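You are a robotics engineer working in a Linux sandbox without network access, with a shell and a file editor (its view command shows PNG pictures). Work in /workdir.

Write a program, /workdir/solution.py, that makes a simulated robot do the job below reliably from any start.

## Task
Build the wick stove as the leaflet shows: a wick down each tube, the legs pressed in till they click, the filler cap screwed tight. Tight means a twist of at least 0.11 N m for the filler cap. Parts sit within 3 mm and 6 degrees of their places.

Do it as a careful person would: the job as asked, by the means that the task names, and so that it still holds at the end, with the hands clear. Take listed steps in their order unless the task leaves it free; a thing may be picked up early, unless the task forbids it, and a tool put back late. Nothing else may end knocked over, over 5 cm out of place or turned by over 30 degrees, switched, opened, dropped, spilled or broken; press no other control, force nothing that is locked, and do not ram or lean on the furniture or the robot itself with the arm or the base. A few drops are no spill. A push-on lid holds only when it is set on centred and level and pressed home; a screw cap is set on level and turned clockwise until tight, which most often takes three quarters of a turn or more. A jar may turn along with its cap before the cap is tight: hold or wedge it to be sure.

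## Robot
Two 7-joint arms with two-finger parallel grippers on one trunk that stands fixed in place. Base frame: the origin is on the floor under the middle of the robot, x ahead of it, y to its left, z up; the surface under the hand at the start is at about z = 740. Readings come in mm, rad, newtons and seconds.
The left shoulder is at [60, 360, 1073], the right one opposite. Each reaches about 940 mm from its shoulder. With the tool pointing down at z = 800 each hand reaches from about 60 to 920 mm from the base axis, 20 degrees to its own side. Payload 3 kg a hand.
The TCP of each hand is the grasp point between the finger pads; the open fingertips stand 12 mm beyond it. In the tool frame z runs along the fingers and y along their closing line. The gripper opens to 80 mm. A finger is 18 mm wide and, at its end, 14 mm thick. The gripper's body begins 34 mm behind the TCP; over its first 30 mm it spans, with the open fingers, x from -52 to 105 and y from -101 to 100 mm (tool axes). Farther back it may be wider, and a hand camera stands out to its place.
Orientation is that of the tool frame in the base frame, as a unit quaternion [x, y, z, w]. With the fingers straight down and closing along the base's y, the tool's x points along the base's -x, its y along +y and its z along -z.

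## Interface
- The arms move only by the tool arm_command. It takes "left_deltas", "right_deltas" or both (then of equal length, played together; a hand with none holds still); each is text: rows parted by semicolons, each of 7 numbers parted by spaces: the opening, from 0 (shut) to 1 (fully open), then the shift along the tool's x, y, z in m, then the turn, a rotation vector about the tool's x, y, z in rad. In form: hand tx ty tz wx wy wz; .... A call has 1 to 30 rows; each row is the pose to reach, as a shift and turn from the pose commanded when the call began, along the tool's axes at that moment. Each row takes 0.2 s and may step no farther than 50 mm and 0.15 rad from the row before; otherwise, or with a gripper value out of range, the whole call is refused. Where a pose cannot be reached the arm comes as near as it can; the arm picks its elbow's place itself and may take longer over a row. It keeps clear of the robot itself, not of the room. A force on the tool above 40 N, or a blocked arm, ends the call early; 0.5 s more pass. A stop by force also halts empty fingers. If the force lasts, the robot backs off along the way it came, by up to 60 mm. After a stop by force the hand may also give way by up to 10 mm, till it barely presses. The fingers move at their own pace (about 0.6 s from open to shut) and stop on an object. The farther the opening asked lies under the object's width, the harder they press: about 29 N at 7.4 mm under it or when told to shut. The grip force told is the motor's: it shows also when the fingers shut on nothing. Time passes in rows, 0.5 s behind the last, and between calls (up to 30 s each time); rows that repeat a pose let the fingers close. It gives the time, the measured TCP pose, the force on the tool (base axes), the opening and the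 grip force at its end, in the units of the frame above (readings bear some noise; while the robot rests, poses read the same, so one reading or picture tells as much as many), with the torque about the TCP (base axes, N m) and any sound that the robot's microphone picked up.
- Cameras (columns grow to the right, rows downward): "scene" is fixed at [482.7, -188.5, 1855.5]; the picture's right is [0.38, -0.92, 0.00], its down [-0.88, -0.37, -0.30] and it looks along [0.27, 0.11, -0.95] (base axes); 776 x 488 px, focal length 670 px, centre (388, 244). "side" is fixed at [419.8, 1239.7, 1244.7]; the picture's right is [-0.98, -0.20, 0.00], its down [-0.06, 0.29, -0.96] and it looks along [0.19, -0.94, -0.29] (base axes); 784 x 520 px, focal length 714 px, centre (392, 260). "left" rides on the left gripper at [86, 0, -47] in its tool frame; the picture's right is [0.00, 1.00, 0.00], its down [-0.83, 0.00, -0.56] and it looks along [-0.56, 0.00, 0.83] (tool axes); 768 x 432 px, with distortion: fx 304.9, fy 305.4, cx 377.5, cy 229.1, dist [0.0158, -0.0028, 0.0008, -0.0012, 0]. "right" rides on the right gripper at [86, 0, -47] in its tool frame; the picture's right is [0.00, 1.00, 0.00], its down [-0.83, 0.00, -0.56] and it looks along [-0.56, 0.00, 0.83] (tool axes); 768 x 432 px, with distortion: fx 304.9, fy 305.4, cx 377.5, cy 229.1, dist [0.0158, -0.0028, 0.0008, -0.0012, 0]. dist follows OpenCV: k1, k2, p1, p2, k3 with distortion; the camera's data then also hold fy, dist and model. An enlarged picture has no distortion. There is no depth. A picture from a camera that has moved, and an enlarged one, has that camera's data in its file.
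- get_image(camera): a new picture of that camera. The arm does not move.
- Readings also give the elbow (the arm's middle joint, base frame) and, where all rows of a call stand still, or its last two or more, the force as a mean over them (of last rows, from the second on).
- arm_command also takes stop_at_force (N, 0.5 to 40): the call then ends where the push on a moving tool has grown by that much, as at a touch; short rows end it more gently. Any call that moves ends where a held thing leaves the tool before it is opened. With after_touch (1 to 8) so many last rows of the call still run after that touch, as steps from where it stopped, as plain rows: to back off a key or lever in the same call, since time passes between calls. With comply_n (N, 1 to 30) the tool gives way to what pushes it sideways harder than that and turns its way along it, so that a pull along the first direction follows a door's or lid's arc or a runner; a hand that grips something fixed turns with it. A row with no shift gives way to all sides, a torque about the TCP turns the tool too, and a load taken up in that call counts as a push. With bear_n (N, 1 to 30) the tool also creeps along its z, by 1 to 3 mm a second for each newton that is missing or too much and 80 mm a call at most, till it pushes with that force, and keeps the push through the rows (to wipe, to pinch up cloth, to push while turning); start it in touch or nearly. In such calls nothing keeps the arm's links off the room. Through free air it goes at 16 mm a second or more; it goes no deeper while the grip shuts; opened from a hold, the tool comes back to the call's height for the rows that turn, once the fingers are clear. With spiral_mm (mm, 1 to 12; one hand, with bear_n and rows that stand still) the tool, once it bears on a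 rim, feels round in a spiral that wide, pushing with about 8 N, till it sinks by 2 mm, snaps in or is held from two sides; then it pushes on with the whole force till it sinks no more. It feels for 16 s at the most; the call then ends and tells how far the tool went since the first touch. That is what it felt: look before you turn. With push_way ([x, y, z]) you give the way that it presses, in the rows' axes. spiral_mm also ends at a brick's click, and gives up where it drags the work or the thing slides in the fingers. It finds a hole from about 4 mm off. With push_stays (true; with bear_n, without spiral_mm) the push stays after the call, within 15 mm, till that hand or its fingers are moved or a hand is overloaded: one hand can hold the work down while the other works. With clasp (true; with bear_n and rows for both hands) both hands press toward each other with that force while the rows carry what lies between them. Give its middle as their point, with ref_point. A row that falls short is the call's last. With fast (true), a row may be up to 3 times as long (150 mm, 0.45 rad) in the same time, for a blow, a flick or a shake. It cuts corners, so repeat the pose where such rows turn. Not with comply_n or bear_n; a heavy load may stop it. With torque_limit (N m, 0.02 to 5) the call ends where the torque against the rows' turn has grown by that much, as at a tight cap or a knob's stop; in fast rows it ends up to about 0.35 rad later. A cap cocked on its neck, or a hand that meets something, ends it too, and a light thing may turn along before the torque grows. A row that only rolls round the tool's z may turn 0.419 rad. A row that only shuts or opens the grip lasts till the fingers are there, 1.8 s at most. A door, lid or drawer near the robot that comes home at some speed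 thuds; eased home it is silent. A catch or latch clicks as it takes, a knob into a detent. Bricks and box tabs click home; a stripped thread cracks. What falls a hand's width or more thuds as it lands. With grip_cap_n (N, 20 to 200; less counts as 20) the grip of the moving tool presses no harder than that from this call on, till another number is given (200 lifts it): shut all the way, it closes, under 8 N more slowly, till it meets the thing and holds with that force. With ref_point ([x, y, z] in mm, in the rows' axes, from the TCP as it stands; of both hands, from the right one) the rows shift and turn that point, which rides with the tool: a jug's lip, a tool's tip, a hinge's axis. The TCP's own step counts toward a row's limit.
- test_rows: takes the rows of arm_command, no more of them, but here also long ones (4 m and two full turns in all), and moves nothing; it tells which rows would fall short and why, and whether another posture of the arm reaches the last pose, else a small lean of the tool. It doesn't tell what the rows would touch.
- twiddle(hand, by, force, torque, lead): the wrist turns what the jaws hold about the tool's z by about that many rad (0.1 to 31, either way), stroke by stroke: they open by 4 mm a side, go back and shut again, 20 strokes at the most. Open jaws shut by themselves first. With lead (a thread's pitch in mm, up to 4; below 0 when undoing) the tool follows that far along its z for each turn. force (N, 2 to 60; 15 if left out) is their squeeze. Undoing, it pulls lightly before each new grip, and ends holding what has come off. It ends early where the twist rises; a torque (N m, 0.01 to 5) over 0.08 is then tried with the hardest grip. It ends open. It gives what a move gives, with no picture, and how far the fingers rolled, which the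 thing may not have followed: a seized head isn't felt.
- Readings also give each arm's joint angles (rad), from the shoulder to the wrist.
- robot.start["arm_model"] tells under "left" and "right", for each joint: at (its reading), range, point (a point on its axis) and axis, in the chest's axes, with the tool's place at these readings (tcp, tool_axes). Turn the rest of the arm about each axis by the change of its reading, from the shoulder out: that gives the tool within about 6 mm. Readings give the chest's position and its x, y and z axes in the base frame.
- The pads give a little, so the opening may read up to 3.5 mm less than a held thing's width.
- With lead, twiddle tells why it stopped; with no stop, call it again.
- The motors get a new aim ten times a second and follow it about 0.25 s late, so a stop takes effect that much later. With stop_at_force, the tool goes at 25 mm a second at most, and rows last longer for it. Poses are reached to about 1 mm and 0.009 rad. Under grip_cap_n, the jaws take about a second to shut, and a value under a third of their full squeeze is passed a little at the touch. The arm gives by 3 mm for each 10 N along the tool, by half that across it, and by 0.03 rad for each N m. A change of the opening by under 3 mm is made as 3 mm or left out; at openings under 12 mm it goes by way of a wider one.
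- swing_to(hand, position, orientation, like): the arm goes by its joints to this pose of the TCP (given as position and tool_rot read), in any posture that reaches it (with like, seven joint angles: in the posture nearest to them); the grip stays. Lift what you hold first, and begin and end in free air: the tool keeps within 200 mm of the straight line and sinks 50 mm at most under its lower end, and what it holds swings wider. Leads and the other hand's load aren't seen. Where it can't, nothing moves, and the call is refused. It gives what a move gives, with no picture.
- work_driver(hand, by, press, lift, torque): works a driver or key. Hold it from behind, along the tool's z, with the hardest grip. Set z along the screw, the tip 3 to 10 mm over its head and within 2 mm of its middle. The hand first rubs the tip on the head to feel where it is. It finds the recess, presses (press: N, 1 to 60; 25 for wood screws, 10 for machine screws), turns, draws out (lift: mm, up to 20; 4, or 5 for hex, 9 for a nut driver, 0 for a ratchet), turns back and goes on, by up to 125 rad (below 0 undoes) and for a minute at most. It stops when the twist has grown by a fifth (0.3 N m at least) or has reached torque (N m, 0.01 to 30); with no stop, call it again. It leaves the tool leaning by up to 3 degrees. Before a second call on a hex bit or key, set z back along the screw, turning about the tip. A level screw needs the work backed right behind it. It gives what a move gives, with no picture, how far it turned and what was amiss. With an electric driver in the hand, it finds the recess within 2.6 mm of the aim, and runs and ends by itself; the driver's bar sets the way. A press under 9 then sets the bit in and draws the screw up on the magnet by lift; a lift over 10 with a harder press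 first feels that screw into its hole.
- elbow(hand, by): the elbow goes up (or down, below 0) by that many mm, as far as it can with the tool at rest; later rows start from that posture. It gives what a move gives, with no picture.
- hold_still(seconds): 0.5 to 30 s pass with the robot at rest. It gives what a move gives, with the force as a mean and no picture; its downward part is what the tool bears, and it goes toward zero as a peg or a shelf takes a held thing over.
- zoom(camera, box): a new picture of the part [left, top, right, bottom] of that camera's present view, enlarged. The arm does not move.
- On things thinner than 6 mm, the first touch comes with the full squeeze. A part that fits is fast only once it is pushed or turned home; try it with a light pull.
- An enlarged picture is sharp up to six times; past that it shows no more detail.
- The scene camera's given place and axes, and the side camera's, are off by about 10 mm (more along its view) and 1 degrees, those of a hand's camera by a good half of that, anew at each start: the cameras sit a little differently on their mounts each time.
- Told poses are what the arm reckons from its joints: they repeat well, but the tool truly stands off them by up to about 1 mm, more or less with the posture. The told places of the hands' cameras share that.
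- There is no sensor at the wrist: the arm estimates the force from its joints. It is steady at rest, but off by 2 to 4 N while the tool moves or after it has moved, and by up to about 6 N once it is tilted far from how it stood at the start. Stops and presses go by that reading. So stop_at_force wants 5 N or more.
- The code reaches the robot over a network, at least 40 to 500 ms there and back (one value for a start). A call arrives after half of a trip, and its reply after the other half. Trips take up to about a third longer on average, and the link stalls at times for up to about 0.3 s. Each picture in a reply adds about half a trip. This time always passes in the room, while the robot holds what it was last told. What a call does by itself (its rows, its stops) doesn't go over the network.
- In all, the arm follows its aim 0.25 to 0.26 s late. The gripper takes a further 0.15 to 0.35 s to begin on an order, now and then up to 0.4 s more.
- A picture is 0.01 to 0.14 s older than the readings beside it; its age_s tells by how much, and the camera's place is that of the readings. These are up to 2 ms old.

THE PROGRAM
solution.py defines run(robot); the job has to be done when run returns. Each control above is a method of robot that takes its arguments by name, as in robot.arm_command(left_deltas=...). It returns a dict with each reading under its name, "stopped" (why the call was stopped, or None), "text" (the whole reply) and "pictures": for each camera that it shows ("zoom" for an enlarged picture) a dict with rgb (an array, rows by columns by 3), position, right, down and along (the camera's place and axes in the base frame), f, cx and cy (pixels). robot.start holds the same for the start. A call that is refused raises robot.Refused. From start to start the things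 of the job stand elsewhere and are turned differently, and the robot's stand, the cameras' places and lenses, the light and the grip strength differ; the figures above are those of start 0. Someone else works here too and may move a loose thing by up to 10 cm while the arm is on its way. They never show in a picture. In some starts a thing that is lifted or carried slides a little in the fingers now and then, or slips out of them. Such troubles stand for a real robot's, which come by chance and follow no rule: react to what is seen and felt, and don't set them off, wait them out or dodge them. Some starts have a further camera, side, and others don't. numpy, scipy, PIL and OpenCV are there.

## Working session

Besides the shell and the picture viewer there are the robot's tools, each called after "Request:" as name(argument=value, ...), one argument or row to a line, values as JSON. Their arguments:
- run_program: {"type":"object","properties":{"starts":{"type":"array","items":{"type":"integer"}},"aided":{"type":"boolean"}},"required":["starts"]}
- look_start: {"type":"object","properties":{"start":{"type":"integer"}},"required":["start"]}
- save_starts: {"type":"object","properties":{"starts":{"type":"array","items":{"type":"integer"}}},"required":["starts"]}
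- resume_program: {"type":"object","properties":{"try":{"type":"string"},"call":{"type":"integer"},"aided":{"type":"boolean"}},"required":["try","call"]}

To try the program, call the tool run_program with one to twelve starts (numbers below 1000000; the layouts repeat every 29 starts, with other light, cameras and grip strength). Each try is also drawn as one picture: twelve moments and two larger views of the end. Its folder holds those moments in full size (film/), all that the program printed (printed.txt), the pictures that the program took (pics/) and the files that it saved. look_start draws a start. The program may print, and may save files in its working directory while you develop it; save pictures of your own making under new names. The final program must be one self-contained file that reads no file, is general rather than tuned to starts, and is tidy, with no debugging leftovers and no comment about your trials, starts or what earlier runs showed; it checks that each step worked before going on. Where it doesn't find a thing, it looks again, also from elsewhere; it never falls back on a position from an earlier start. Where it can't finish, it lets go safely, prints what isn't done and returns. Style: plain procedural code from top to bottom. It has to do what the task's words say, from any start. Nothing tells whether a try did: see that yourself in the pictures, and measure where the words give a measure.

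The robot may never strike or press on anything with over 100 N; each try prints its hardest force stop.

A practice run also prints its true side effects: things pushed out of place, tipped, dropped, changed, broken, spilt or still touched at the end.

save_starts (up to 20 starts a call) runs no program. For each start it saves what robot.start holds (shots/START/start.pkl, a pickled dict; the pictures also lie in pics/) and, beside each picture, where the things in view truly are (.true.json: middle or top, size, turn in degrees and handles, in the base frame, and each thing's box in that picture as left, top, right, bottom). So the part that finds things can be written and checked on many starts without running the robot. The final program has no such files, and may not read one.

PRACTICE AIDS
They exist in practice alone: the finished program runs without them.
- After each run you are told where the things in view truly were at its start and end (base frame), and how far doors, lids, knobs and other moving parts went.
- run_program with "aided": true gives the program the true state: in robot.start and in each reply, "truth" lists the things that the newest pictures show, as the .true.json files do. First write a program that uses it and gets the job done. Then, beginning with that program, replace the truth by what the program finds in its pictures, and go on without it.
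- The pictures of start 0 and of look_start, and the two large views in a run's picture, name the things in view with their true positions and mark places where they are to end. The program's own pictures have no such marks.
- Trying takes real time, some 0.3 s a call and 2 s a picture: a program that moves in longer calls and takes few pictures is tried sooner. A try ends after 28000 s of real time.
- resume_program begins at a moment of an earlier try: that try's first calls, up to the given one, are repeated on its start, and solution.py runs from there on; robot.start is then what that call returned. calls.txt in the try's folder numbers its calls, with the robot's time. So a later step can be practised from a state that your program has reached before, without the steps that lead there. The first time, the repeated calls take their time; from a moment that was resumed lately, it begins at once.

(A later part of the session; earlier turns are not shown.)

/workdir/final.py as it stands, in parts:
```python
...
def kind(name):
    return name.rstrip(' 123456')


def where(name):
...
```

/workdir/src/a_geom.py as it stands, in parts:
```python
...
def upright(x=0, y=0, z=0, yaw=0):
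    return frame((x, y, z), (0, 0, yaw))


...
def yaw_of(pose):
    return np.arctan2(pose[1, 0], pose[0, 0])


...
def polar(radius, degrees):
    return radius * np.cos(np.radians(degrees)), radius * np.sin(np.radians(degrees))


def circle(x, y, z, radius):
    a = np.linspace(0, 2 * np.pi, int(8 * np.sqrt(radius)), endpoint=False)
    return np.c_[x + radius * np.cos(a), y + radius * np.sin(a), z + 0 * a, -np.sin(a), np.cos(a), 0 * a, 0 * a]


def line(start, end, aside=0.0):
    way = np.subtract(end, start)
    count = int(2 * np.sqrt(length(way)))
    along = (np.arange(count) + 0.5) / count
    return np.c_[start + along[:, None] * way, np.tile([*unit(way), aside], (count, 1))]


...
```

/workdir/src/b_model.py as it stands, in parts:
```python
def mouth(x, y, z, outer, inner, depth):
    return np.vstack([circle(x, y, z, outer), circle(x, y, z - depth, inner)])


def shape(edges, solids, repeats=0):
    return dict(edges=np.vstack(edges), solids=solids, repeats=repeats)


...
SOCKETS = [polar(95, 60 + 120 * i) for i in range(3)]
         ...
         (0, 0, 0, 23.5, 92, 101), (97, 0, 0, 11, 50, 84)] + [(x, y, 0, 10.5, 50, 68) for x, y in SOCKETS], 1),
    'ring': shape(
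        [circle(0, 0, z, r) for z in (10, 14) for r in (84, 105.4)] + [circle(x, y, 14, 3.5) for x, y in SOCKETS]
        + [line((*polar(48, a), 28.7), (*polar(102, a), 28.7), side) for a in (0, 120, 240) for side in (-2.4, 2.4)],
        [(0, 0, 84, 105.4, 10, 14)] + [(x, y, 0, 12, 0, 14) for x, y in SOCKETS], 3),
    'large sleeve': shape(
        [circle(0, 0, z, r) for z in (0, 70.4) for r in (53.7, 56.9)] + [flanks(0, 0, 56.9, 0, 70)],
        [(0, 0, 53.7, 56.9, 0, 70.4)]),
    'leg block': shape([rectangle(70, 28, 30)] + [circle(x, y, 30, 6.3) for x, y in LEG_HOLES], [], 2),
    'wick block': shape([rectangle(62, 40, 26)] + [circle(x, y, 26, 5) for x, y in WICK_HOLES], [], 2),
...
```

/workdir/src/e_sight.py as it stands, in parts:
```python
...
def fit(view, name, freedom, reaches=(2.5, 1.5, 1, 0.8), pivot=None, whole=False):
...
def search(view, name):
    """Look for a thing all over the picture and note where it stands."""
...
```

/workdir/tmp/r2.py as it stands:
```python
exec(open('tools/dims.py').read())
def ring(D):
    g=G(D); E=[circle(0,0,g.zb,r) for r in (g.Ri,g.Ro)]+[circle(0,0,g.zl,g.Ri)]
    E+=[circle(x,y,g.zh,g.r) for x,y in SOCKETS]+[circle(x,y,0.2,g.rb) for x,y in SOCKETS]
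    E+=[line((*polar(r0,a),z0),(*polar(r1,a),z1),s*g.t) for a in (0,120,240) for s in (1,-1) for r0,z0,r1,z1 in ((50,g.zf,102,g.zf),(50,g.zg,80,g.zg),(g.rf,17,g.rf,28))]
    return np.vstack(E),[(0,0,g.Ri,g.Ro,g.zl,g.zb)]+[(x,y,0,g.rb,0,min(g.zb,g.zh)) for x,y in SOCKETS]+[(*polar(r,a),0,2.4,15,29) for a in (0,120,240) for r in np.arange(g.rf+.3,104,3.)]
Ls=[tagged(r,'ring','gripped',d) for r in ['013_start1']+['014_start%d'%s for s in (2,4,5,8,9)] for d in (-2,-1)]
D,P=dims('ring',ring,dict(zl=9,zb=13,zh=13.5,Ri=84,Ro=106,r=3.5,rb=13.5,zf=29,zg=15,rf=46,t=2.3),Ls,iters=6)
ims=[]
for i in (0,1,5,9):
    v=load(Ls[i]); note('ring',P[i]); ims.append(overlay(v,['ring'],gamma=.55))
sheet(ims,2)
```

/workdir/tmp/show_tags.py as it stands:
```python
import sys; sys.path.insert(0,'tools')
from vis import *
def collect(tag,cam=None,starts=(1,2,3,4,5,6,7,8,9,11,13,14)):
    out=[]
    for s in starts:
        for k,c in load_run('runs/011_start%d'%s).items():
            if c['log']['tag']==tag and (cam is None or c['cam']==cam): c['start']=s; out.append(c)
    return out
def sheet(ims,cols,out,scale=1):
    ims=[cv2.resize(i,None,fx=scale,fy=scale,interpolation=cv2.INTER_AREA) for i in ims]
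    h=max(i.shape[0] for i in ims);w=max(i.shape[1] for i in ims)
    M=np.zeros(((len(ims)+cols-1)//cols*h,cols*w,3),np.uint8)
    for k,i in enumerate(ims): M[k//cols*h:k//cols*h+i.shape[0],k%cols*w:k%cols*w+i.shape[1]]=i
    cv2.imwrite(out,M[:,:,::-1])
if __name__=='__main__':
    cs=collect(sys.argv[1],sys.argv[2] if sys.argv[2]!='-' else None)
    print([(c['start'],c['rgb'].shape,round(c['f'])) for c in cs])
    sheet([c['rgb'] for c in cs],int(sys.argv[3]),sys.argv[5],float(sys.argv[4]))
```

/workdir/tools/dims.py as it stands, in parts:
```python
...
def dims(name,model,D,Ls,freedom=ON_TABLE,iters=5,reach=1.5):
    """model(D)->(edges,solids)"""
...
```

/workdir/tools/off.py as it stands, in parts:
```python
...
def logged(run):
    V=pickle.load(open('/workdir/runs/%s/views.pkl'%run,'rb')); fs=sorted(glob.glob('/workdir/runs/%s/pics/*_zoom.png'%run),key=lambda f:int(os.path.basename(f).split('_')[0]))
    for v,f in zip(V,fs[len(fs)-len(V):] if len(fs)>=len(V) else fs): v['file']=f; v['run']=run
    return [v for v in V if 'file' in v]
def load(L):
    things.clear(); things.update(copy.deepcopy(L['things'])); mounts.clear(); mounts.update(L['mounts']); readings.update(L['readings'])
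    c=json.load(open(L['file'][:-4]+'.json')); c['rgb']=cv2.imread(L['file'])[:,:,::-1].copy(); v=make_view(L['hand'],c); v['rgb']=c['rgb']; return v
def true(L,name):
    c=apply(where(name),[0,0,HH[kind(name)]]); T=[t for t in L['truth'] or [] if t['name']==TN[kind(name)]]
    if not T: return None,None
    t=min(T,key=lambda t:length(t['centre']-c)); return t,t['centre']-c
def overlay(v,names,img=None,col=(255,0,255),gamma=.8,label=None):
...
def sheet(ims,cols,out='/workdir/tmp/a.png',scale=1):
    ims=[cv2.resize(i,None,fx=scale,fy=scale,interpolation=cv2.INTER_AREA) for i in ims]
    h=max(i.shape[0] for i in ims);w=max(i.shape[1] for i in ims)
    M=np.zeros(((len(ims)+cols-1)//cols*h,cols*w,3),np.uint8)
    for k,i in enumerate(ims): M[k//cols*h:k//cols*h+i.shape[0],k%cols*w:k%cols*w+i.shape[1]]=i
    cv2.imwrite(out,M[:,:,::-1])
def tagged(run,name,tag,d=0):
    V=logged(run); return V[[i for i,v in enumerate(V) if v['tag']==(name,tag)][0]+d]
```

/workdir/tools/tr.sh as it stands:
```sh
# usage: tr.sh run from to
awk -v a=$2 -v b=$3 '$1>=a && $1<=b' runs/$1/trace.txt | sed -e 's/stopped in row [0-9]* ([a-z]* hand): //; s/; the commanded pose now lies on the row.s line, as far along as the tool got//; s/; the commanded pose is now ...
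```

View /workdir/tmp/a.png

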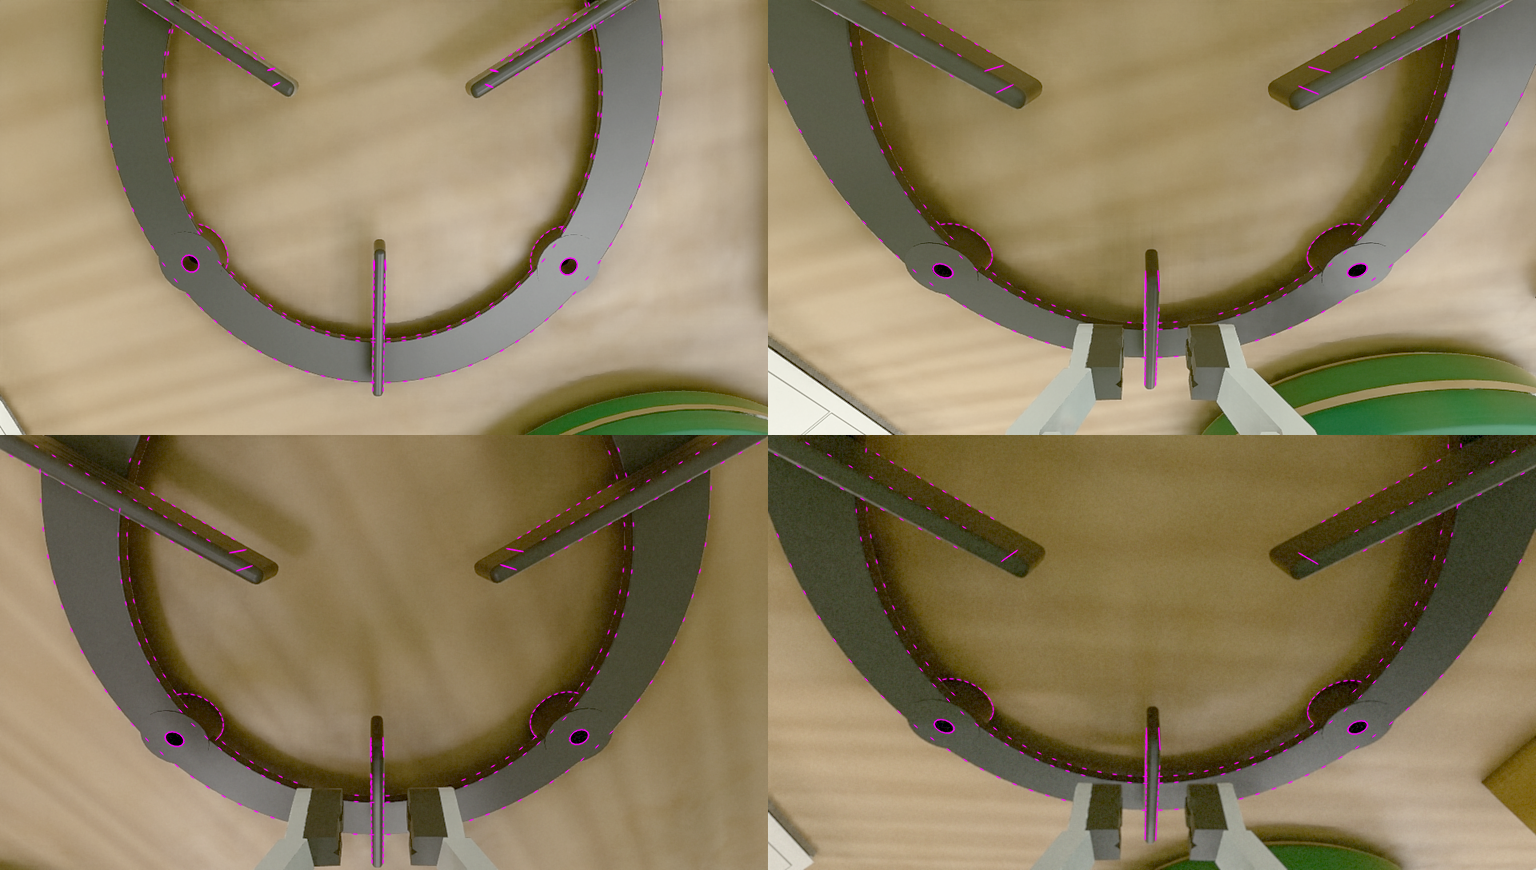

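```bash
cd /workdir && sed -i 's/rf=46/rf=41.5/; s/iters=6/iters=3/; s/zf=29,/zf=29.5,/' tmp/r2.py && python tmp/r2.py | tail -1; cat > tmp/r1.py <<'E'
exec(open('tools/off.py').read())
ims=[]
for run,name,tag,d in (('014_start7','cap','over',1),('014_start7','cap','close',0),('014_start8','wick 2','close',0),('014_start5','leg 1','over',0),('014_start3','large sleeve','over',0),('014_start3','small sleeve','close',0)):
    L=tagged(run,name,tag,d); v=load(L); print(v['rgb'].shape,v['f']); ims.append(overlay(v,[name,'tank'],gamma=.7))
sheet(ims,3,scale=.7)
E
python tmp/r1.py; cat runs/014_start5/printed.txt
```

```text
{'zl': 9.25, 'zb': 12.91, 'zh': 13.71, 'Ri': 84.22, 'Ro': 105.83, 'r': 3.62, 'rb': 13.48, 'zf': 29.73, 'zg': 15.05, 'rf': 40.95, 't': 2.37} [0.49 0.85]
(435, 768, 3) 394.5
(435, 768, 3) 832.9
(435, 768, 3) 879.8
(435, 768, 3) 653.4
(435, 768, 3) 450.0
(435, 768, 3) 579.5
leg 1 over [0.8, 0.2, -23.4] 0
leg 1 close [0.5, 0.3, -23.3] 0
the leg 1 did not go in
[([702.0, -52.0, 856.0], 0), ([622.0, -105.0, 811.0], 0), ([625.0, -150.0, 811.0], 0)]
the ring slipped out of the right hand
[([791.0, -295.0, 755.0], 0)]
cpu 37 s, 96 views
```

View /workdir/tmp/a.png

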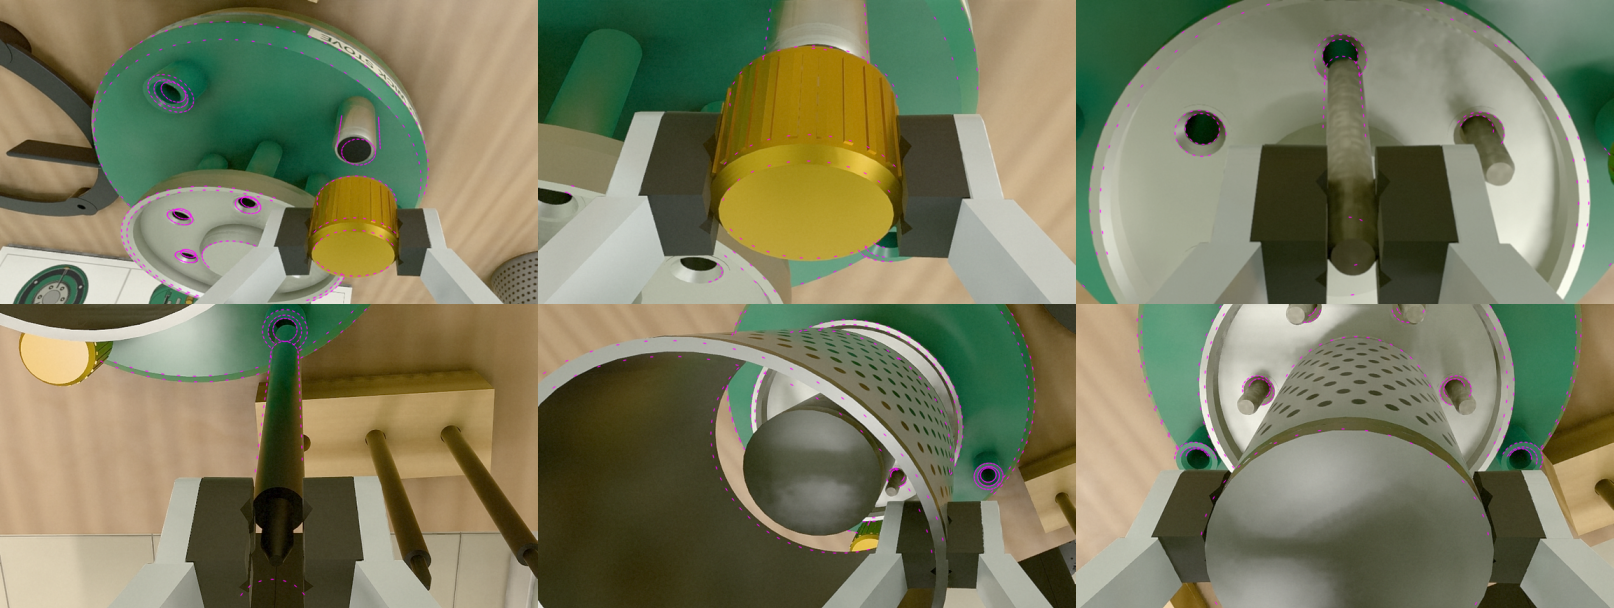

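```bash
cd /workdir && for r in 014_start2 014_start5 014_start0; do n=$(grep -n "left the tool" runs/$r/trace.txt | head -1 | sed 's/^[0-9]*: *//' | awk '{print $1}'); echo $r $n; bash tools/tr.sh $r $((n-5)) $n 190; done; n=$(grep "study leg 1 gripped" runs/014_start5/trace.txt | awk '{print $1}'); bash tools/tr.sh 014_start5 $((n-2)) $((n+6))
```

```text
014_start2 43
 38 102.1 pick/feel r [590.5,-392.5,759.1] F [0.9,-1.2,0.9] w 46.0 g 0.1 
 39 104.8 pick/set_jaws r [590.5,-392.6,758.8] F [0.1,-0.3,0.8] w 30.9 g 32.9 
 40 106.2 study cap gripped at [590.2,-392.6,740.0] true-est [0.8,0.6,0.0] tilt 0
 41 106.2 pick/move r [589.8,-392.4,788.7] F [-0.6,-2.2,-0.4] w 30.9 g 32.9 
 42 107.8 travel/rise/move r [589.7,-392.8,913.3] F [-0.6,-1.0,-0.2] w 30.9 g 32.4 
 43 110.0 set_in/travel/move r [601.6,-310.8,913.5] F [1.1,-0.8,0.2] w 0.0 g 25.3 STOP the held thing left the tool heard: thud
014_start5 322
317 525.3 settle ring [0.58,198.0] at [794.5,-298.9,740.0] true-est [-0.5,1.9,-0.5] tilt 0
318 525.3 pick/feel r [742.9,-276.0,765.5] F [-0.2,0.2,-1.2] w 22.1 g 0.1 
319 528.2 pick/set_jaws r [742.8,-275.8,765.5] F [-0.7,-0.5,-0.8] w 5.1 g 26.2 
320 529.7 study ring gripped at [794.5,-298.9,740.0] true-est [-0.5,1.9,0.5] tilt 0
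321 529.7 pick/move r [743.2,-275.9,795.4] F [1.3,0.1,-5.1] w 5.1 g 25.3 
322 531.5 travel/rise/move r [741.9,-275.9,953.2] F [-0.5,1.2,-0.7] w 0.0 g 20.3 STOP the held thing left the tool heard: thud
014_start0 34
 29 82.2 bring_tank_near/travel/move r [805.9,-30.7,914.0] F [-1.6,-1.2,2.0] w 64.1 g 0.1 
 30 87.1 bring_tank_near/travel/move r [807.3,-30.9,885.8] F [-1.9,-0.4,1.2] w 64.1 g 0.0 
 31 88.1 settle tank [0.92,661.0] at [806.6,-31.7,740.0] true-est [-0.6,-0.3,0.0] tilt 0
 32 88.1 bring_tank_near/feel r [806.2,-31.5,850.8] F [-0.8,0.1,2.2] w 64.1 g 0.1 
 33 91.6 bring_tank_near/set_jaws r [806.3,-31.5,850.9] F [-0.9,0.3,2.3] w 47.5 g 29.1 
 34 93.5 bring_tank_near/move r [800.8,-26.2,857.4] F [-1.0,-0.7,5.1] w 0.0 g 20.2 STOP the held thing left the tool
254 432.1 pick/feel l [618.8,-59.9,851.9] F [0.3,-1.9,0.1] w 25.8 g 0.1 
255 436.0 pick/set_jaws l [618.9,-59.8,852.1] F [0.5,-1.7,0.4] w 10.9 g 25.9 
256 437.5 study leg 1 gripped at [619.3,-60.0,746.0] true-est [0.7,0.0,-0.5] tilt 0
257 437.5 pick/move l [619.2,-59.5,881.6] F [1.0,-1.8,-3.1] w 9.9 g 26.0 
258 439.2 travel/rise/move l [619.4,-60.2,1026.5] F [0.1,-0.6,-2.2] w 9.9 g 26.5 
259 441.6 set_in/travel/move l [700.2,-51.6,1025.4] F [-1.9,0.3,-1.0] w 9.9 g 26.2 
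260 443.7 set_in/travel/move l [700.7,-52.3,947.0] F [-1.0,0.2,-0.1] w 9.9 g 25.9 
261 445.0 study leg 1 over at [701.4,-52.2,840.9] true-est [0.8,0.2,-23.4] tilt 0
262 445.0 settle tank [0.9,243.0] at [783.3,-4.1,740.0] true-est [0.7,0.1,-0.0] tilt 0
```

```bash
cd /workdir && for r in runs/013_start1 runs/014_*; do echo $r; grep -A0 "bring_tank_near/move\|bring_tank_near/feel" $r/trace.txt | sed 's/q \[[^]]*\]//' | cut -c1-150; done; sed -n 28,36p runs/014_start0/calls.txt | cut -c1-250; python - <<'E'
import pickle,glob
s=pickle.load(open(sorted(glob.glob('shots/*/start.pkl'))[0],'rb')); print(s.keys()); print(s['arm_model']['left'])
E
```

```text
runs/013_start1
 28   82.7 <module>/bring_tank_near/feel r [791.6, -54.2, 850.9] F [1.3, 1.4, 0.6] Mz 0.03 w 64.0 g 0.2  
--
 30   88.1 <module>/bring_tank_near/move r [692.7, -105.1, 849.4] F [1.3, 1.5, -2.9] Mz -0.11 w 47.2 g 35.1  
runs/014_start0
 32   88.1 <module>/bring_tank_near/feel r [806.2, -31.5, 850.8] F [-0.8, 0.1, 2.2] Mz -0.07 w 64.1 g 0.1  
--
 34   93.5 <module>/bring_tank_near/move r [800.8, -26.2, 857.4] F [-1.0, -0.7, 5.1] Mz -0.01 w 0.0 g 20.2  STOP stopped in row 6 (right hand): the he
runs/014_start2
 28   84.0 <module>/bring_tank_near/feel r [821.7, -12.5, 852.9] F [-2.4, -0.4, 0.7] Mz -0.11 w 64.0 g 0.1  
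--
 30   88.8 <module>/bring_tank_near/move r [731.9, -42.4, 851.1] F [-1.4, -1.3, -2.9] Mz 0.01 w 47.1 g 31.7  
runs/014_start3
 25   76.5 <module>/bring_tank_near/feel l [797.6, 22.0, 851.2] F [-0.6, 0.1, 0.3] Mz 0.14 w 64.0 g 0.0  
--
 27   82.0 <module>/bring_tank_near/move l [746.7, -7.1, 849.8] F [0.1, -0.3, -2.5] Mz 0.1 w 47.0 g 27.7  
runs/014_start4
 28   83.3 <module>/bring_tank_near/feel r [795.9, -42.4, 850.6] F [-2.0, -0.4, 2.0] Mz -0.16 w 64.0 g 0.0  
--
 30   88.5 <module>/bring_tank_near/move r [714.9, -73.1, 849.4] F [0.2, -0.9, -0.3] Mz 0.08 w 47.7 g 26.0  
--
 42  110.8 <module>/bring_tank_near/feel r [720.9, -73.0, 848.8] F [0.5, 0.1, 1.2] Mz -0.05 w 63.6 g 0.0  
--
 44  115.5 <module>/bring_tank_near/move r [700.8, -92.0, 847.9] F [0.9, 0.6, -3.3] Mz -0.08 w 47.3 g 25.7  
runs/014_start5
 25   75.4 <module>/bring_tank_near/feel l [822.8, 46.8, 849.6] F [0.0, -0.7, -0.1] Mz 0.14 w 63.9 g 0.1  
--
 27   81.1 <module>/bring_tank_near/move l [782.4, -3.2, 849.7] F [0.3, 2.6, -1.6] Mz 0.05 w 47.3 g 26.0  
runs/014_start7
 34   94.8 <module>/bring_tank_near/feel r [815.9, -3.1, 852.6] F [0.4, 1.2, -0.3] Mz -0.04 w 64.0 g 0.1  
--
 36  100.6 <module>/bring_tank_near/move r [776.1, -4.1, 850.4] F [-2.3, 0.1, 0.0] Mz 0.04 w 46.9 g 41.6  
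runs/014_start8
 29   87.1 <module>/bring_tank_near/feel l [796.7, 69.9, 851.3] F [1.0, -0.3, 2.4] Mz 0.16 w 64.0 g 0.0  
--
 31   92.6 <module>/bring_tank_near/move l [706.5, 19.9, 849.0] F [1.9, 0.0, -2.7] Mz 0.11 w 47.1 g 24.1  
runs/014_start9
 29   82.2 <module>/bring_tank_near/feel l [805.9, 71.0, 849.7] F [0.8, -0.1, 0.3] Mz 0.1 w 64.0 g 0.1  
--
 31   87.6 <module>/bring_tank_near/move l [694.7, 60.5, 849.4] F [0.2, -0.4, -1.2] Mz -0.15 w 47.0 g 39.4  
28 82.3 s zoom
29 87.1 s arm_command
30 88.1 s arm_command
31 88.3 s zoom
32 91.6 s arm_command
33 93.5 s arm_command
34 95.6 s arm_command
dict_keys(['stopped', 'text', 't', 'left_position', 'left_tool_rot', 'left_ft_force', 'left_moment', 'left_width', 'left_grasp_force', 'left_joint angles', 'left_elbow', 'right_position', 'right_tool_rot', 'right_ft_force', 'right_moment', 'right_width', 'right_grasp_force', 'right_joint angles', 'right_elbow', 'chest position', 'chest axes', 'pictures', 'arm_model'])
{'at': [0.32673, -0.11083, 0.08482, 2.28324, 0.01082, 0.96866, 0.40369], 'range': [[-2.86234, 2.86234], [-1.72788, 1.72788], [-2.86234, 2.86234], [0.10472, 3.03687], [-2.86234, 2.86234], [-0.57596, 3.12414], [-3.64774, 2.07694]], 'point': [[60.0, 360.0, 0.0], [60.0, 360.0, 0.0], [26.9, 371.2, 314.1], [102.1, 338.4, 323.1], [435.6, 194.5, 173.7], [435.6, 194.5, 173.7], [516.5, 159.9, 66.7]], 'axis': [[0.0, 0.0, -1.0], [0.3209, 0.9471, 0.0], [0.1047, -0.0355, -0.9939], [0.3995, 0.9167, 0.0094], [-0.7577, 0.3244, 0.5663], [0.3939, 0.9192, 0.0004], [-0.0003, -0.0003, 1.0]], 'slides': [False, False, False, False, False, False, False], 'tcp': [516.5, 159.9, -33.3], 'tool_axes': [[-1.0, 0.0012, -0.0003], [0.0012, 1.0, 0.0003], [0.0003, 0.0003, -1.0]]}
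```

```bash
cd /workdir && grep -n "" runs/014_start0/trace.txt | tail -3 | cut -c1-420; python - <<'E'
import re
s=open('src/b_model.py').read()
a=s.index("    'ring': shape("); b=s.index("    'large sleeve': shape(")
s=s[:a]+"""    'ring': shape(
        [circle(0, 0, z, r) for z in (9.2, 13) for r in (84.2, 105.8)]
        + [mouth(x, y, 13.7, 3.6, 13.5, 13.5) for x, y in SOCKETS]
        + [line((*polar(43, a), z), (*polar(end, a), z), side)
           for a in (0, 120, 240) for side in (-2.4, 2.4) for z, end in ((15.1, 82), (29.7, 102))],
        [(0, 0, 84.2, 105.8, 9.2, 13)] + [(x, y, 0, 13.5, 0.2, 13.7) for x, y in SOCKETS]
        + [(*polar(r, a), 0, 2.4, 15, 29.5) for a in (0, 120, 240) for r in range(42, 104, 3)], 3),
"""+s[b:]
open('src/b_model.py','w').write(s)
E
cat > tmp/h1.py <<'E'
exec(open('tools/off.py').read())
import collections
R=collections.defaultdict(list)
for run in ['013_start1']+['014_start%d'%s for s in (2,3,4,5,7,8,9)]:
    for L in logged(run):
        if L['tag'] and L['tag'][1]=='over':
            name=L['tag'][0]; v=load(L); T0=where(name); t,e0=true(L,name)
            sup,n=fit(v,name,(3,1,3,.02,.04,.04),(3,2,1.5,1,.7,.5),pivot=where(v['hand']))
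            t,e1=true(L,name); T=where(name); H=upright(yaw=yaw_of(where(v['hand'])))[:3,:3]
            R[kind(name)].append([sup,n,*(e0@H),*(e1@H),np.degrees(np.arccos(min(1,T[2,2]))),t['tilt'],*((T-T0)[:3,3]@H)])
np.set_printoptions(precision=1)
for k,r in R.items():
    r=np.array(r); r[:,0]*=10; print(k,len(r))
    if len(r)<10: print(r)
    else: print(np.percentile(r,[0,10,50,90,100],axis=0))
E
python tmp/h1.py
```

```text
37: 32   88.1 <module>/bring_tank_near/feel r [806.2, -31.5, 850.8] F [-0.8, 0.1, 2.2] Mz -0.07 w 64.1 g 0.1 q [0.6, 1.1, -0.4, 0.9, 0.1, 1.0, -2.2] 
38: 33   91.6 <module>/bring_tank_near/set_jaws r [806.3, -31.5, 850.9] F [-0.9, 0.3, 2.3] Mz -0.08 w 47.5 g 29.1 q [0.6, 1.1, -0.4, 0.9, 0.1, 1.0, -2.2] 
39: 34   93.5 <module>/bring_tank_near/move r [800.8, -26.2, 857.4] F [-1.0, -0.7, 5.1] Mz -0.01 w 0.0 g 20.2 q [0.7, 1.1, -0.4, 0.9, 0.3, 1.0, -1.5] STOP stopped in row 6 (right hand): the held thing left the tool; the commanded pose is now the measured one
cap 7
[[ 8.7 53.  -0.1  0.3 -0.5 -0.7  0.2 -1.   0.8  1.   0.8  0.2  0.5]
 [ 8.9 56.   1.1 -0.6 -0.6 -0.7 -0.  -0.8  0.9  0.   1.9 -0.6  0.2]
 [ 9.1 54.  -0.1  0.   0.4 -1.2 -0.5 -0.4  0.5  0.   1.2  0.5  0.8]
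 [ 8.1 48.  -0.3  0.  -0.2 -1.6 -0.2 -1.4  3.2  0.   1.9  0.2  1.2]
 [ 8.6 50.   0.5 -0.1 -0.2 -0.4 -0.3 -1.4  0.5  0.   1.   0.2  1.2]
 [ 8.7 52.   2.1  0.9 -0.5  0.4  0.8 -0.8  0.7  0.   1.8 -0.   0.3]
 [ 8.7 52.   0.2  0.1  0.4 -0.6  0.3 -0.4  1.1  1.   1.  -0.4  0.8]]
wick 49
[[ 7.1 27.  -0.9 -1.4 -1.5 -1.7 -1.  -3.   0.1  0.  -0.7 -0.7 -0.3]
 [ 7.7 27.  -0.4 -0.6 -0.6 -0.9 -0.5 -2.1  0.3  0.  -0.1 -0.5  0.1]
 [ 8.7 29.   0.1  0.2 -0.1 -0.3  0.2 -1.2  0.6  0.   0.7  0.   1.2]
 [ 9.4 31.   0.6  0.7  0.5  0.2  0.7 -0.4  1.1  1.   1.   0.6  1.9]
 [10.  35.   1.1  1.2  0.7  1.3  1.1  0.2  2.3  1.   1.5  1.   2.6]]
small sleeve 8
[[ 9.7 38.   0.1 -0.2 -0.1  0.8 -0.1  0.6  0.2  0.  -0.8  0.  -0.7]
 [ 9.8 44.  -0.5 -0.2 -0.5 -0.4  0.1 -0.3  0.2  0.  -0.2 -0.5 -0.2]
 [ 9.7 37.   0.2 -0.1  0.1  0.4  0.1  0.4  0.6  0.  -0.3 -0.1 -0.3]
 [ 9.5 42.  -0.   0.4 -0.8  0.7  0.2 -0.3  0.7  1.  -1.  -0.1 -0.5]
 [10.  36.  -0.5 -0.8  0.3  0.3  0.3  0.2  0.1  0.  -1.  -1.2  0.1]
 [10.  42.   1.   0.9  0.1  0.6  0.6 -0.4  0.5  0.   0.5  0.4  0.5]
 [ 9.8 40.   0.2 -0.9  0.3  0.  -0.6 -0.1  0.3  0.   0.  -0.4  0.4]
 [ 9.7 38.   0.5  0.8 -0.2  0.3  0.4 -0.5  0.5  0.   0.1  0.6  0.3]]
large sleeve 8
[[  7.6 109.    1.   -0.4   1.1   0.3   0.6   0.1   0.4   0.    0.5  -1.3   1. ]
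 [  7.6 112.    0.5  -0.3  -0.5   0.4  -0.3   0.2   0.8   1.   -0.   -0.2  -0.7]
 [  9.   83.    0.2  -1.   -0.9  -0.7   0.3  -0.6   0.7   1.    0.9  -1.7  -0.2]
 [  8.4 104.    2.3   0.2  -0.8   0.4  -0.3   1.6   0.4   1.    1.9   0.3  -2.4]
 [  9.6  85.    0.2   0.5  -0.5   0.2   0.8   0.    0.5   1.   -0.4  -0.5  -0.6]
 [  7.6 106.    0.6   0.   -0.9  -0.3   0.9  -0.1   0.9   1.    0.9  -1.4  -0.8]
 [  9.2  93.    0.9  -1.2  -1.4   0.5  -0.6   0.2   0.8   0.    0.   -0.4  -1.6]
 [  9.8  87.    1.9  -0.6  -1.4   0.   -0.8   0.7   0.2   1.    1.7  -0.1  -2.1]]
leg 29
[[  7.9  42.   -0.7  -1.7 -23.4  -1.1  -0.9 -24.6   0.    0.   -0.9  -1.3  -1.4]
 [  9.   47.8  -0.3  -0.5  -0.8  -0.3  -0.5  -1.6   0.1   0.   -0.5  -1.   -0.2]
 [  9.4  53.    0.2   0.   -0.3   0.1   0.2  -1.    0.3   0.   -0.   -0.2   0.8]
 [  9.8  62.    0.9   0.7   0.1   0.9   0.7   0.1   0.5   0.    0.6   0.4   1.2]
 [ 10.   64.    1.2   1.1   0.5   1.2   0.9   1.7   0.7   1.    0.8   0.9   1.6]]
ring 12
[[  9.3 140.   -2.8  -2.   -1.1  -2.   -2.3  -0.7   0.1   0.   -1.5  -0.6  -1.2]
 [  9.4 145.1  -2.7  -1.9  -0.9  -1.6  -2.1  -0.4   0.2   0.   -1.1  -0.   -0.6]
 [  9.5 152.5  -1.7  -1.   -0.1  -1.3  -1.1  -0.    0.2   0.   -0.5   0.1  -0. ]
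 [  9.7 211.3  -0.5   2.1   0.5  -0.9   2.    0.2   0.4   0.    0.1   0.7   0.5]
 [  9.8 215.    0.3   2.8   0.6   1.    2.3   0.3   0.5   1.    0.8   1.1   0.5]]
```

```bash
cd /workdir && cat > tmp/r3.py <<'E'
exec(open('tools/dims.py').read())
RUNS=['013_start1']+['014_start%d'%s for s in (2,3,4,5,7,8,9)]
ims=[]
for name in ('cap','wick 3','leg 2'):
    for r in ('014_start2','014_start4','014_start9'):
        L=tagged(r,name,'over'); v=load(L); ims.append(overlay(v,[name],gamma=.6)[:,200:570])
sheet(ims,5)
E
python tmp/r3.py
```

```text
Traceback (most recent call last):
  File "/workdir/tmp/r3.py", line 6, in <module>
    L=tagged(r,name,'over'); v=load(L); ims.append(overlay(v,[name],gamma=.6)[:,200:570])
  File "<string>", line 35, in tagged
IndexError: list index out of range
```

View /workdir/tmp/a.png

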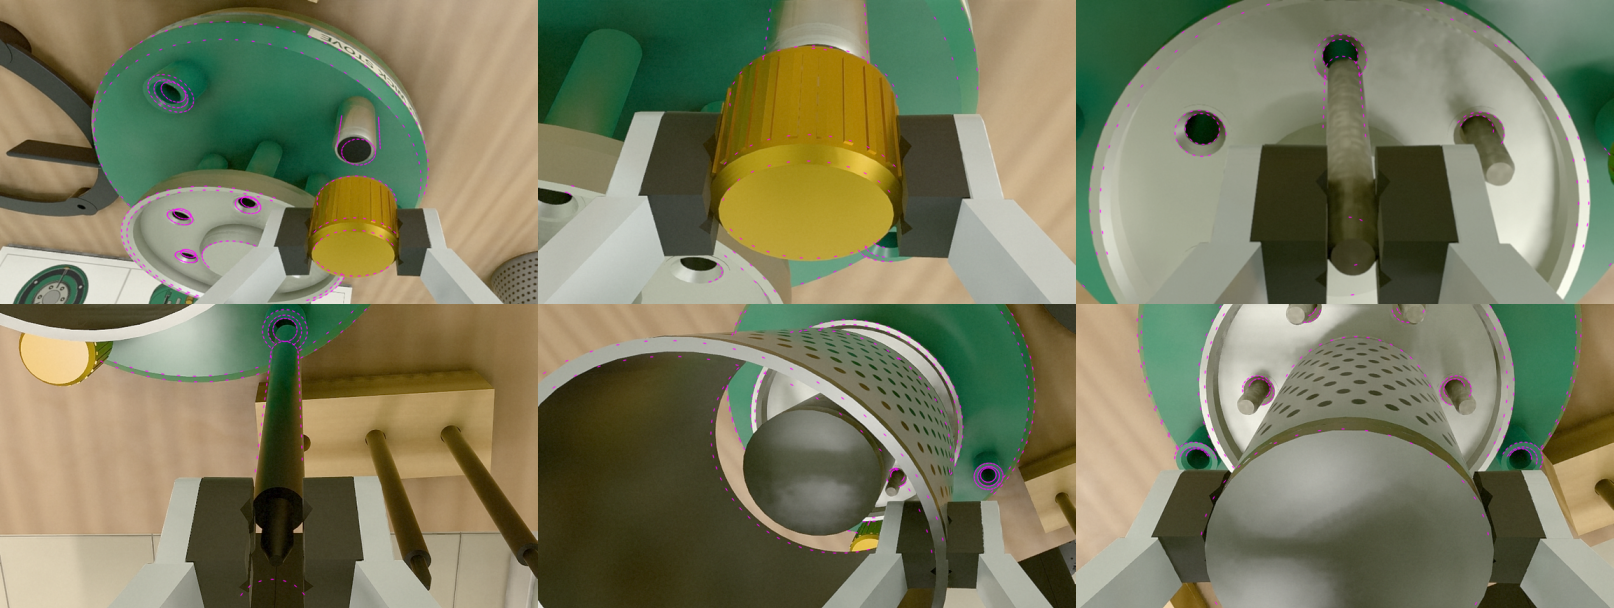

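```bash
cd /workdir && sed -i "s/'014_start2','014_start4'/'014_start8','014_start4'/" tmp/r3.py && python tmp/r3.py
```

```text
(no output)
```

View /workdir/tmp/a.png

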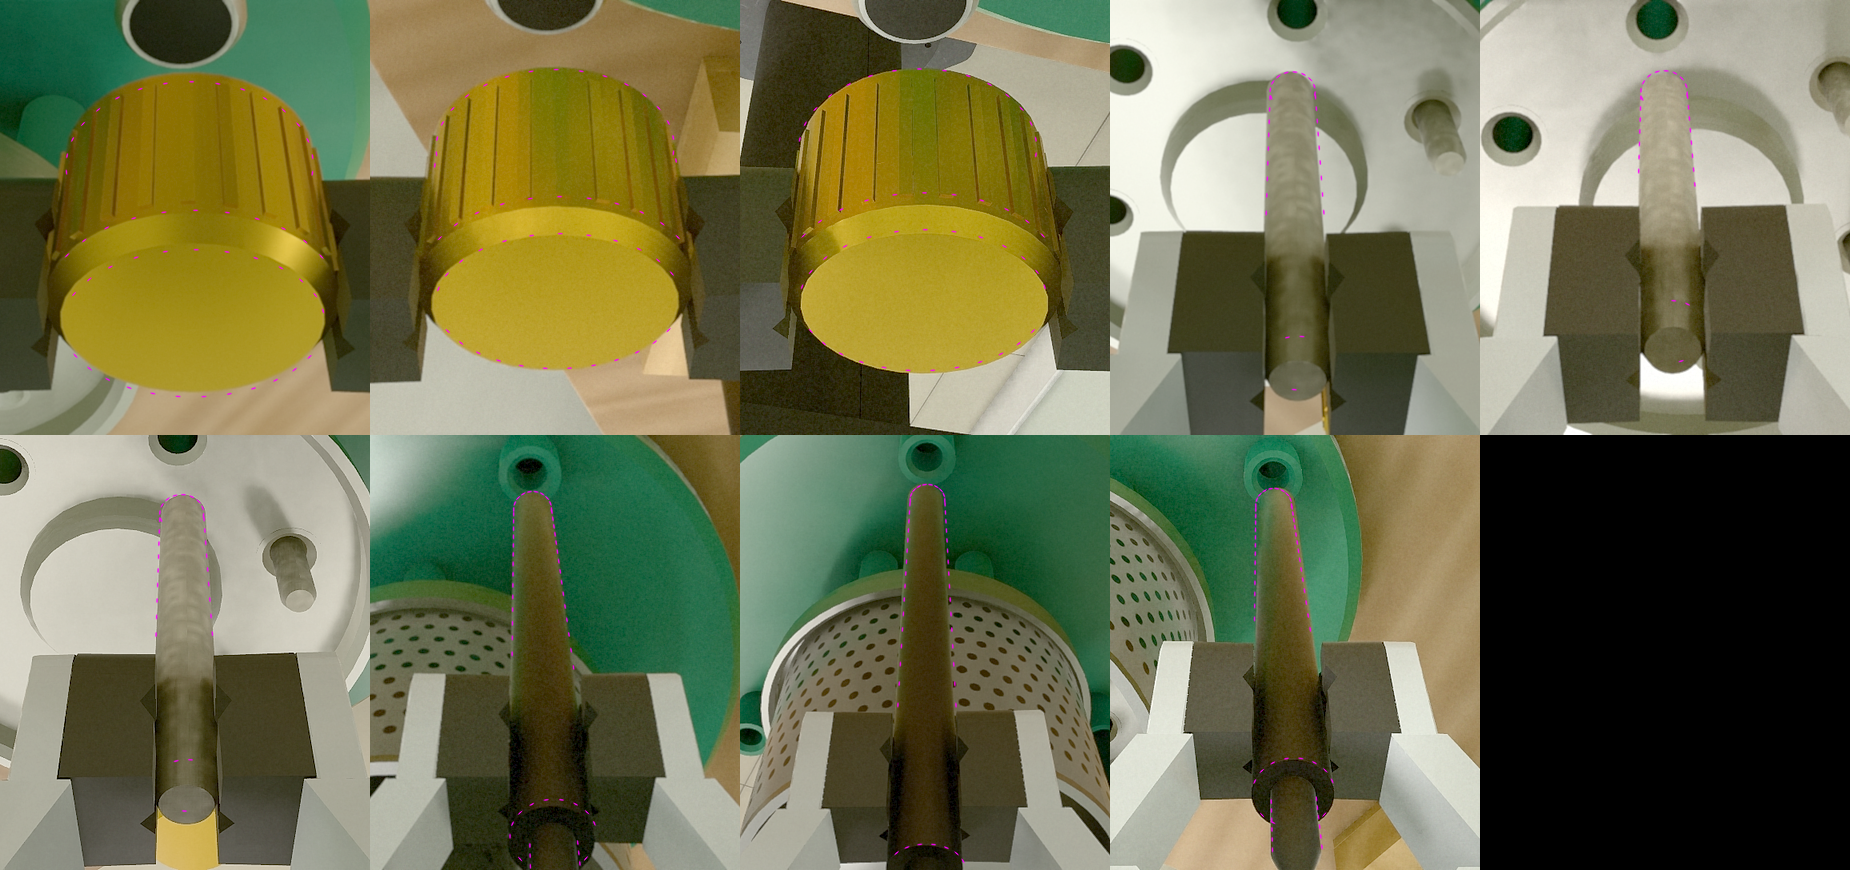

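```bash
cd /workdir && python - <<'E'
import re,glob
for r in ['runs/013_start1']+sorted(glob.glob('runs/014_*')):
    L=[l for l in open(r+'/trace.txt') if 'screw' in l]
    out=[]
    for i,l in enumerate(L):
        if re.search(r'screw [lr] ',l):
            m=lambda l:float(re.search(r'Mz (\S+)',l).group(1))
            out.append('%.2f%s'%(m(l)-m(L[i+1]),'*' if 'STOP' in l else ''))
    print(r[5:],re.search(r' g (\S+)',L[0]).group(1) if L else '',' '.join(out))
import scipy,numpy,cv2,sys;print(scipy.__version__,numpy.__version__,cv2.__version__,sys.version)
E
for r in runs/013_start1 runs/014_start{2,3,4,5,8,9}; do grep "snap" $r/trace.txt | sed 's/q \[[^]]*\].*//' | awk '{printf "%s z%s F%s | ", $3,$7,$11}' | sed 's/fit_part.//g'; echo; done
```

```text
013_start1 35.0 0.05 0.03 -0.04 0.09 -0.01 -0.01 0.20 0.23 -0.09* -0.08*
014_start0  
014_start2  
014_start3 30.3 -0.03 -0.03 0.00 -0.02 0.00 -0.02* -0.03* 0.03 0.14 -0.03* -0.08*
014_start4 25.8 0.00 -0.03 0.02 -0.08 0.07 -0.03 0.18 -0.14* -0.11* -0.10*
014_start5 26.2 0.02 0.00 -0.01* 0.00* 0.05 -0.02 -0.01 -0.11 0.11 -0.07* -0.12* -0.20*
014_start7  
014_start8 24.5 0.03 -0.02 -0.05 0.02 -0.03 0.08 -0.11 0.13 0.06* -0.06*
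014_start9 39.8 0.05 -0.06 -0.02 -0.02 0.00 -0.02 -0.02 -0.01* -0.06* -0.11* -0.02*
1.16.1 2.3.5 4.12.0 3.13.15 (main, Aug  5 2026, 12:25:43) [GCC 15.3.0]
press/feel z896.0] F0.9] | press/feel z896.6] F17.8] | lower/feel z896.1] F-1.9] | 
press/feel z896.0] F2.0] | press/feel z896.8] F13.0] | press/feel z895.5] F18.4] | 
press/feel z896.6] F0.4] | press/feel z896.7] F15.1] | press/feel z895.7] F16.2] | 
press/feel z896.1] F-0.6] | press/feel z896.6] F-0.4] | press/feel z895.3] F-0.4] | 
lower/feel z919.2] F-1.8] | press/feel z896.3] F13.2] | press/feel z896.0] F9.6] | 
press/feel z896.8] F-2.6] | press/feel z896.7] F-1.1] | lower/feel z896.4] F-3.0] | 
press/feel z895.8] F1.6] | press/feel z895.7] F29.5] | press/feel z896.1] F18.7] | 
```

```bash
cd /workdir && cat > tmp/c1.py <<'E'
exec(open('tools/off.py').read())
import re
for r in ['013_start1']+['014_start%d'%s for s in (3,4,5,8,9)]:
    o=[]
    for tag in ('close','left'):
        L=tagged(r,'cap',tag)
        o+=[(t['centre'],t.get('turn',t.get('yaw'))) for t in L['truth'] if t['name'] in('stove tank',)]
    T=[l for l in open('runs/'+r+'/trace.txt') if 'screw' in l]
    q=lambda l:eval(re.search(r' q (\[.*?\])',l).group(1))[6]
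    turns=[abs(q(l)-q(T[i-1])) for i,l in enumerate(T) if re.search(r'screw [lr] ',l)]
    print(r,o,np.round(np.cumsum(turns),1)[2:])
print([t for t in L['truth'] if t['name']=='filler cap'])
E
python tmp/c1.py
```

```text
013_start1 [([697.0, -102.0, 792.0], -74.0), ([697.0, -104.0, 792.0], -75.0)] [ 4.2  5.6  7.   8.4  9.8 11.2 11.4 11.6]
014_start3 [([750.0, -9.0, 792.0], -114.0), ([750.0, -11.0, 792.0], -116.0)] [ 4.4  5.9  7.4  7.7  8.8 10.3 11.8 12.  12.1]
014_start4 [([702.0, -92.0, 792.0], -64.0), ([703.0, -93.0, 792.0], -64.0)] [ 4.2  5.6  7.   8.4  9.8 11.1 11.3 11.3]
014_start5 [([783.0, -3.0, 792.0], -120.0), ([784.0, -4.0, 792.0], -120.0)] [ 3.5  3.8  5.2  6.6  8.   9.4 10.8 11.3 11.4 11.4]
014_start8 [([711.0, 16.0, 792.0], -107.0), ([711.0, 16.0, 792.0], -107.0)] [ 4.5  6.   7.5  9.  10.5 12.  12.2 12.3]
014_start9 [([695.0, 60.0, 792.0], -119.0), ([693.0, 55.0, 792.0], -122.0)] [ 4.2  5.6  7.   8.4  9.8 10.8 11.4 11.6 11.8]
[{'name': 'filler cap', 'centre': [610.0, 106.0, 823.0], 'size': [32.0, 32.0, 22.0], 'yaw': 174.0, 'tilt': 0, 'foot_top_z': [812.0, 834.0]}]
```

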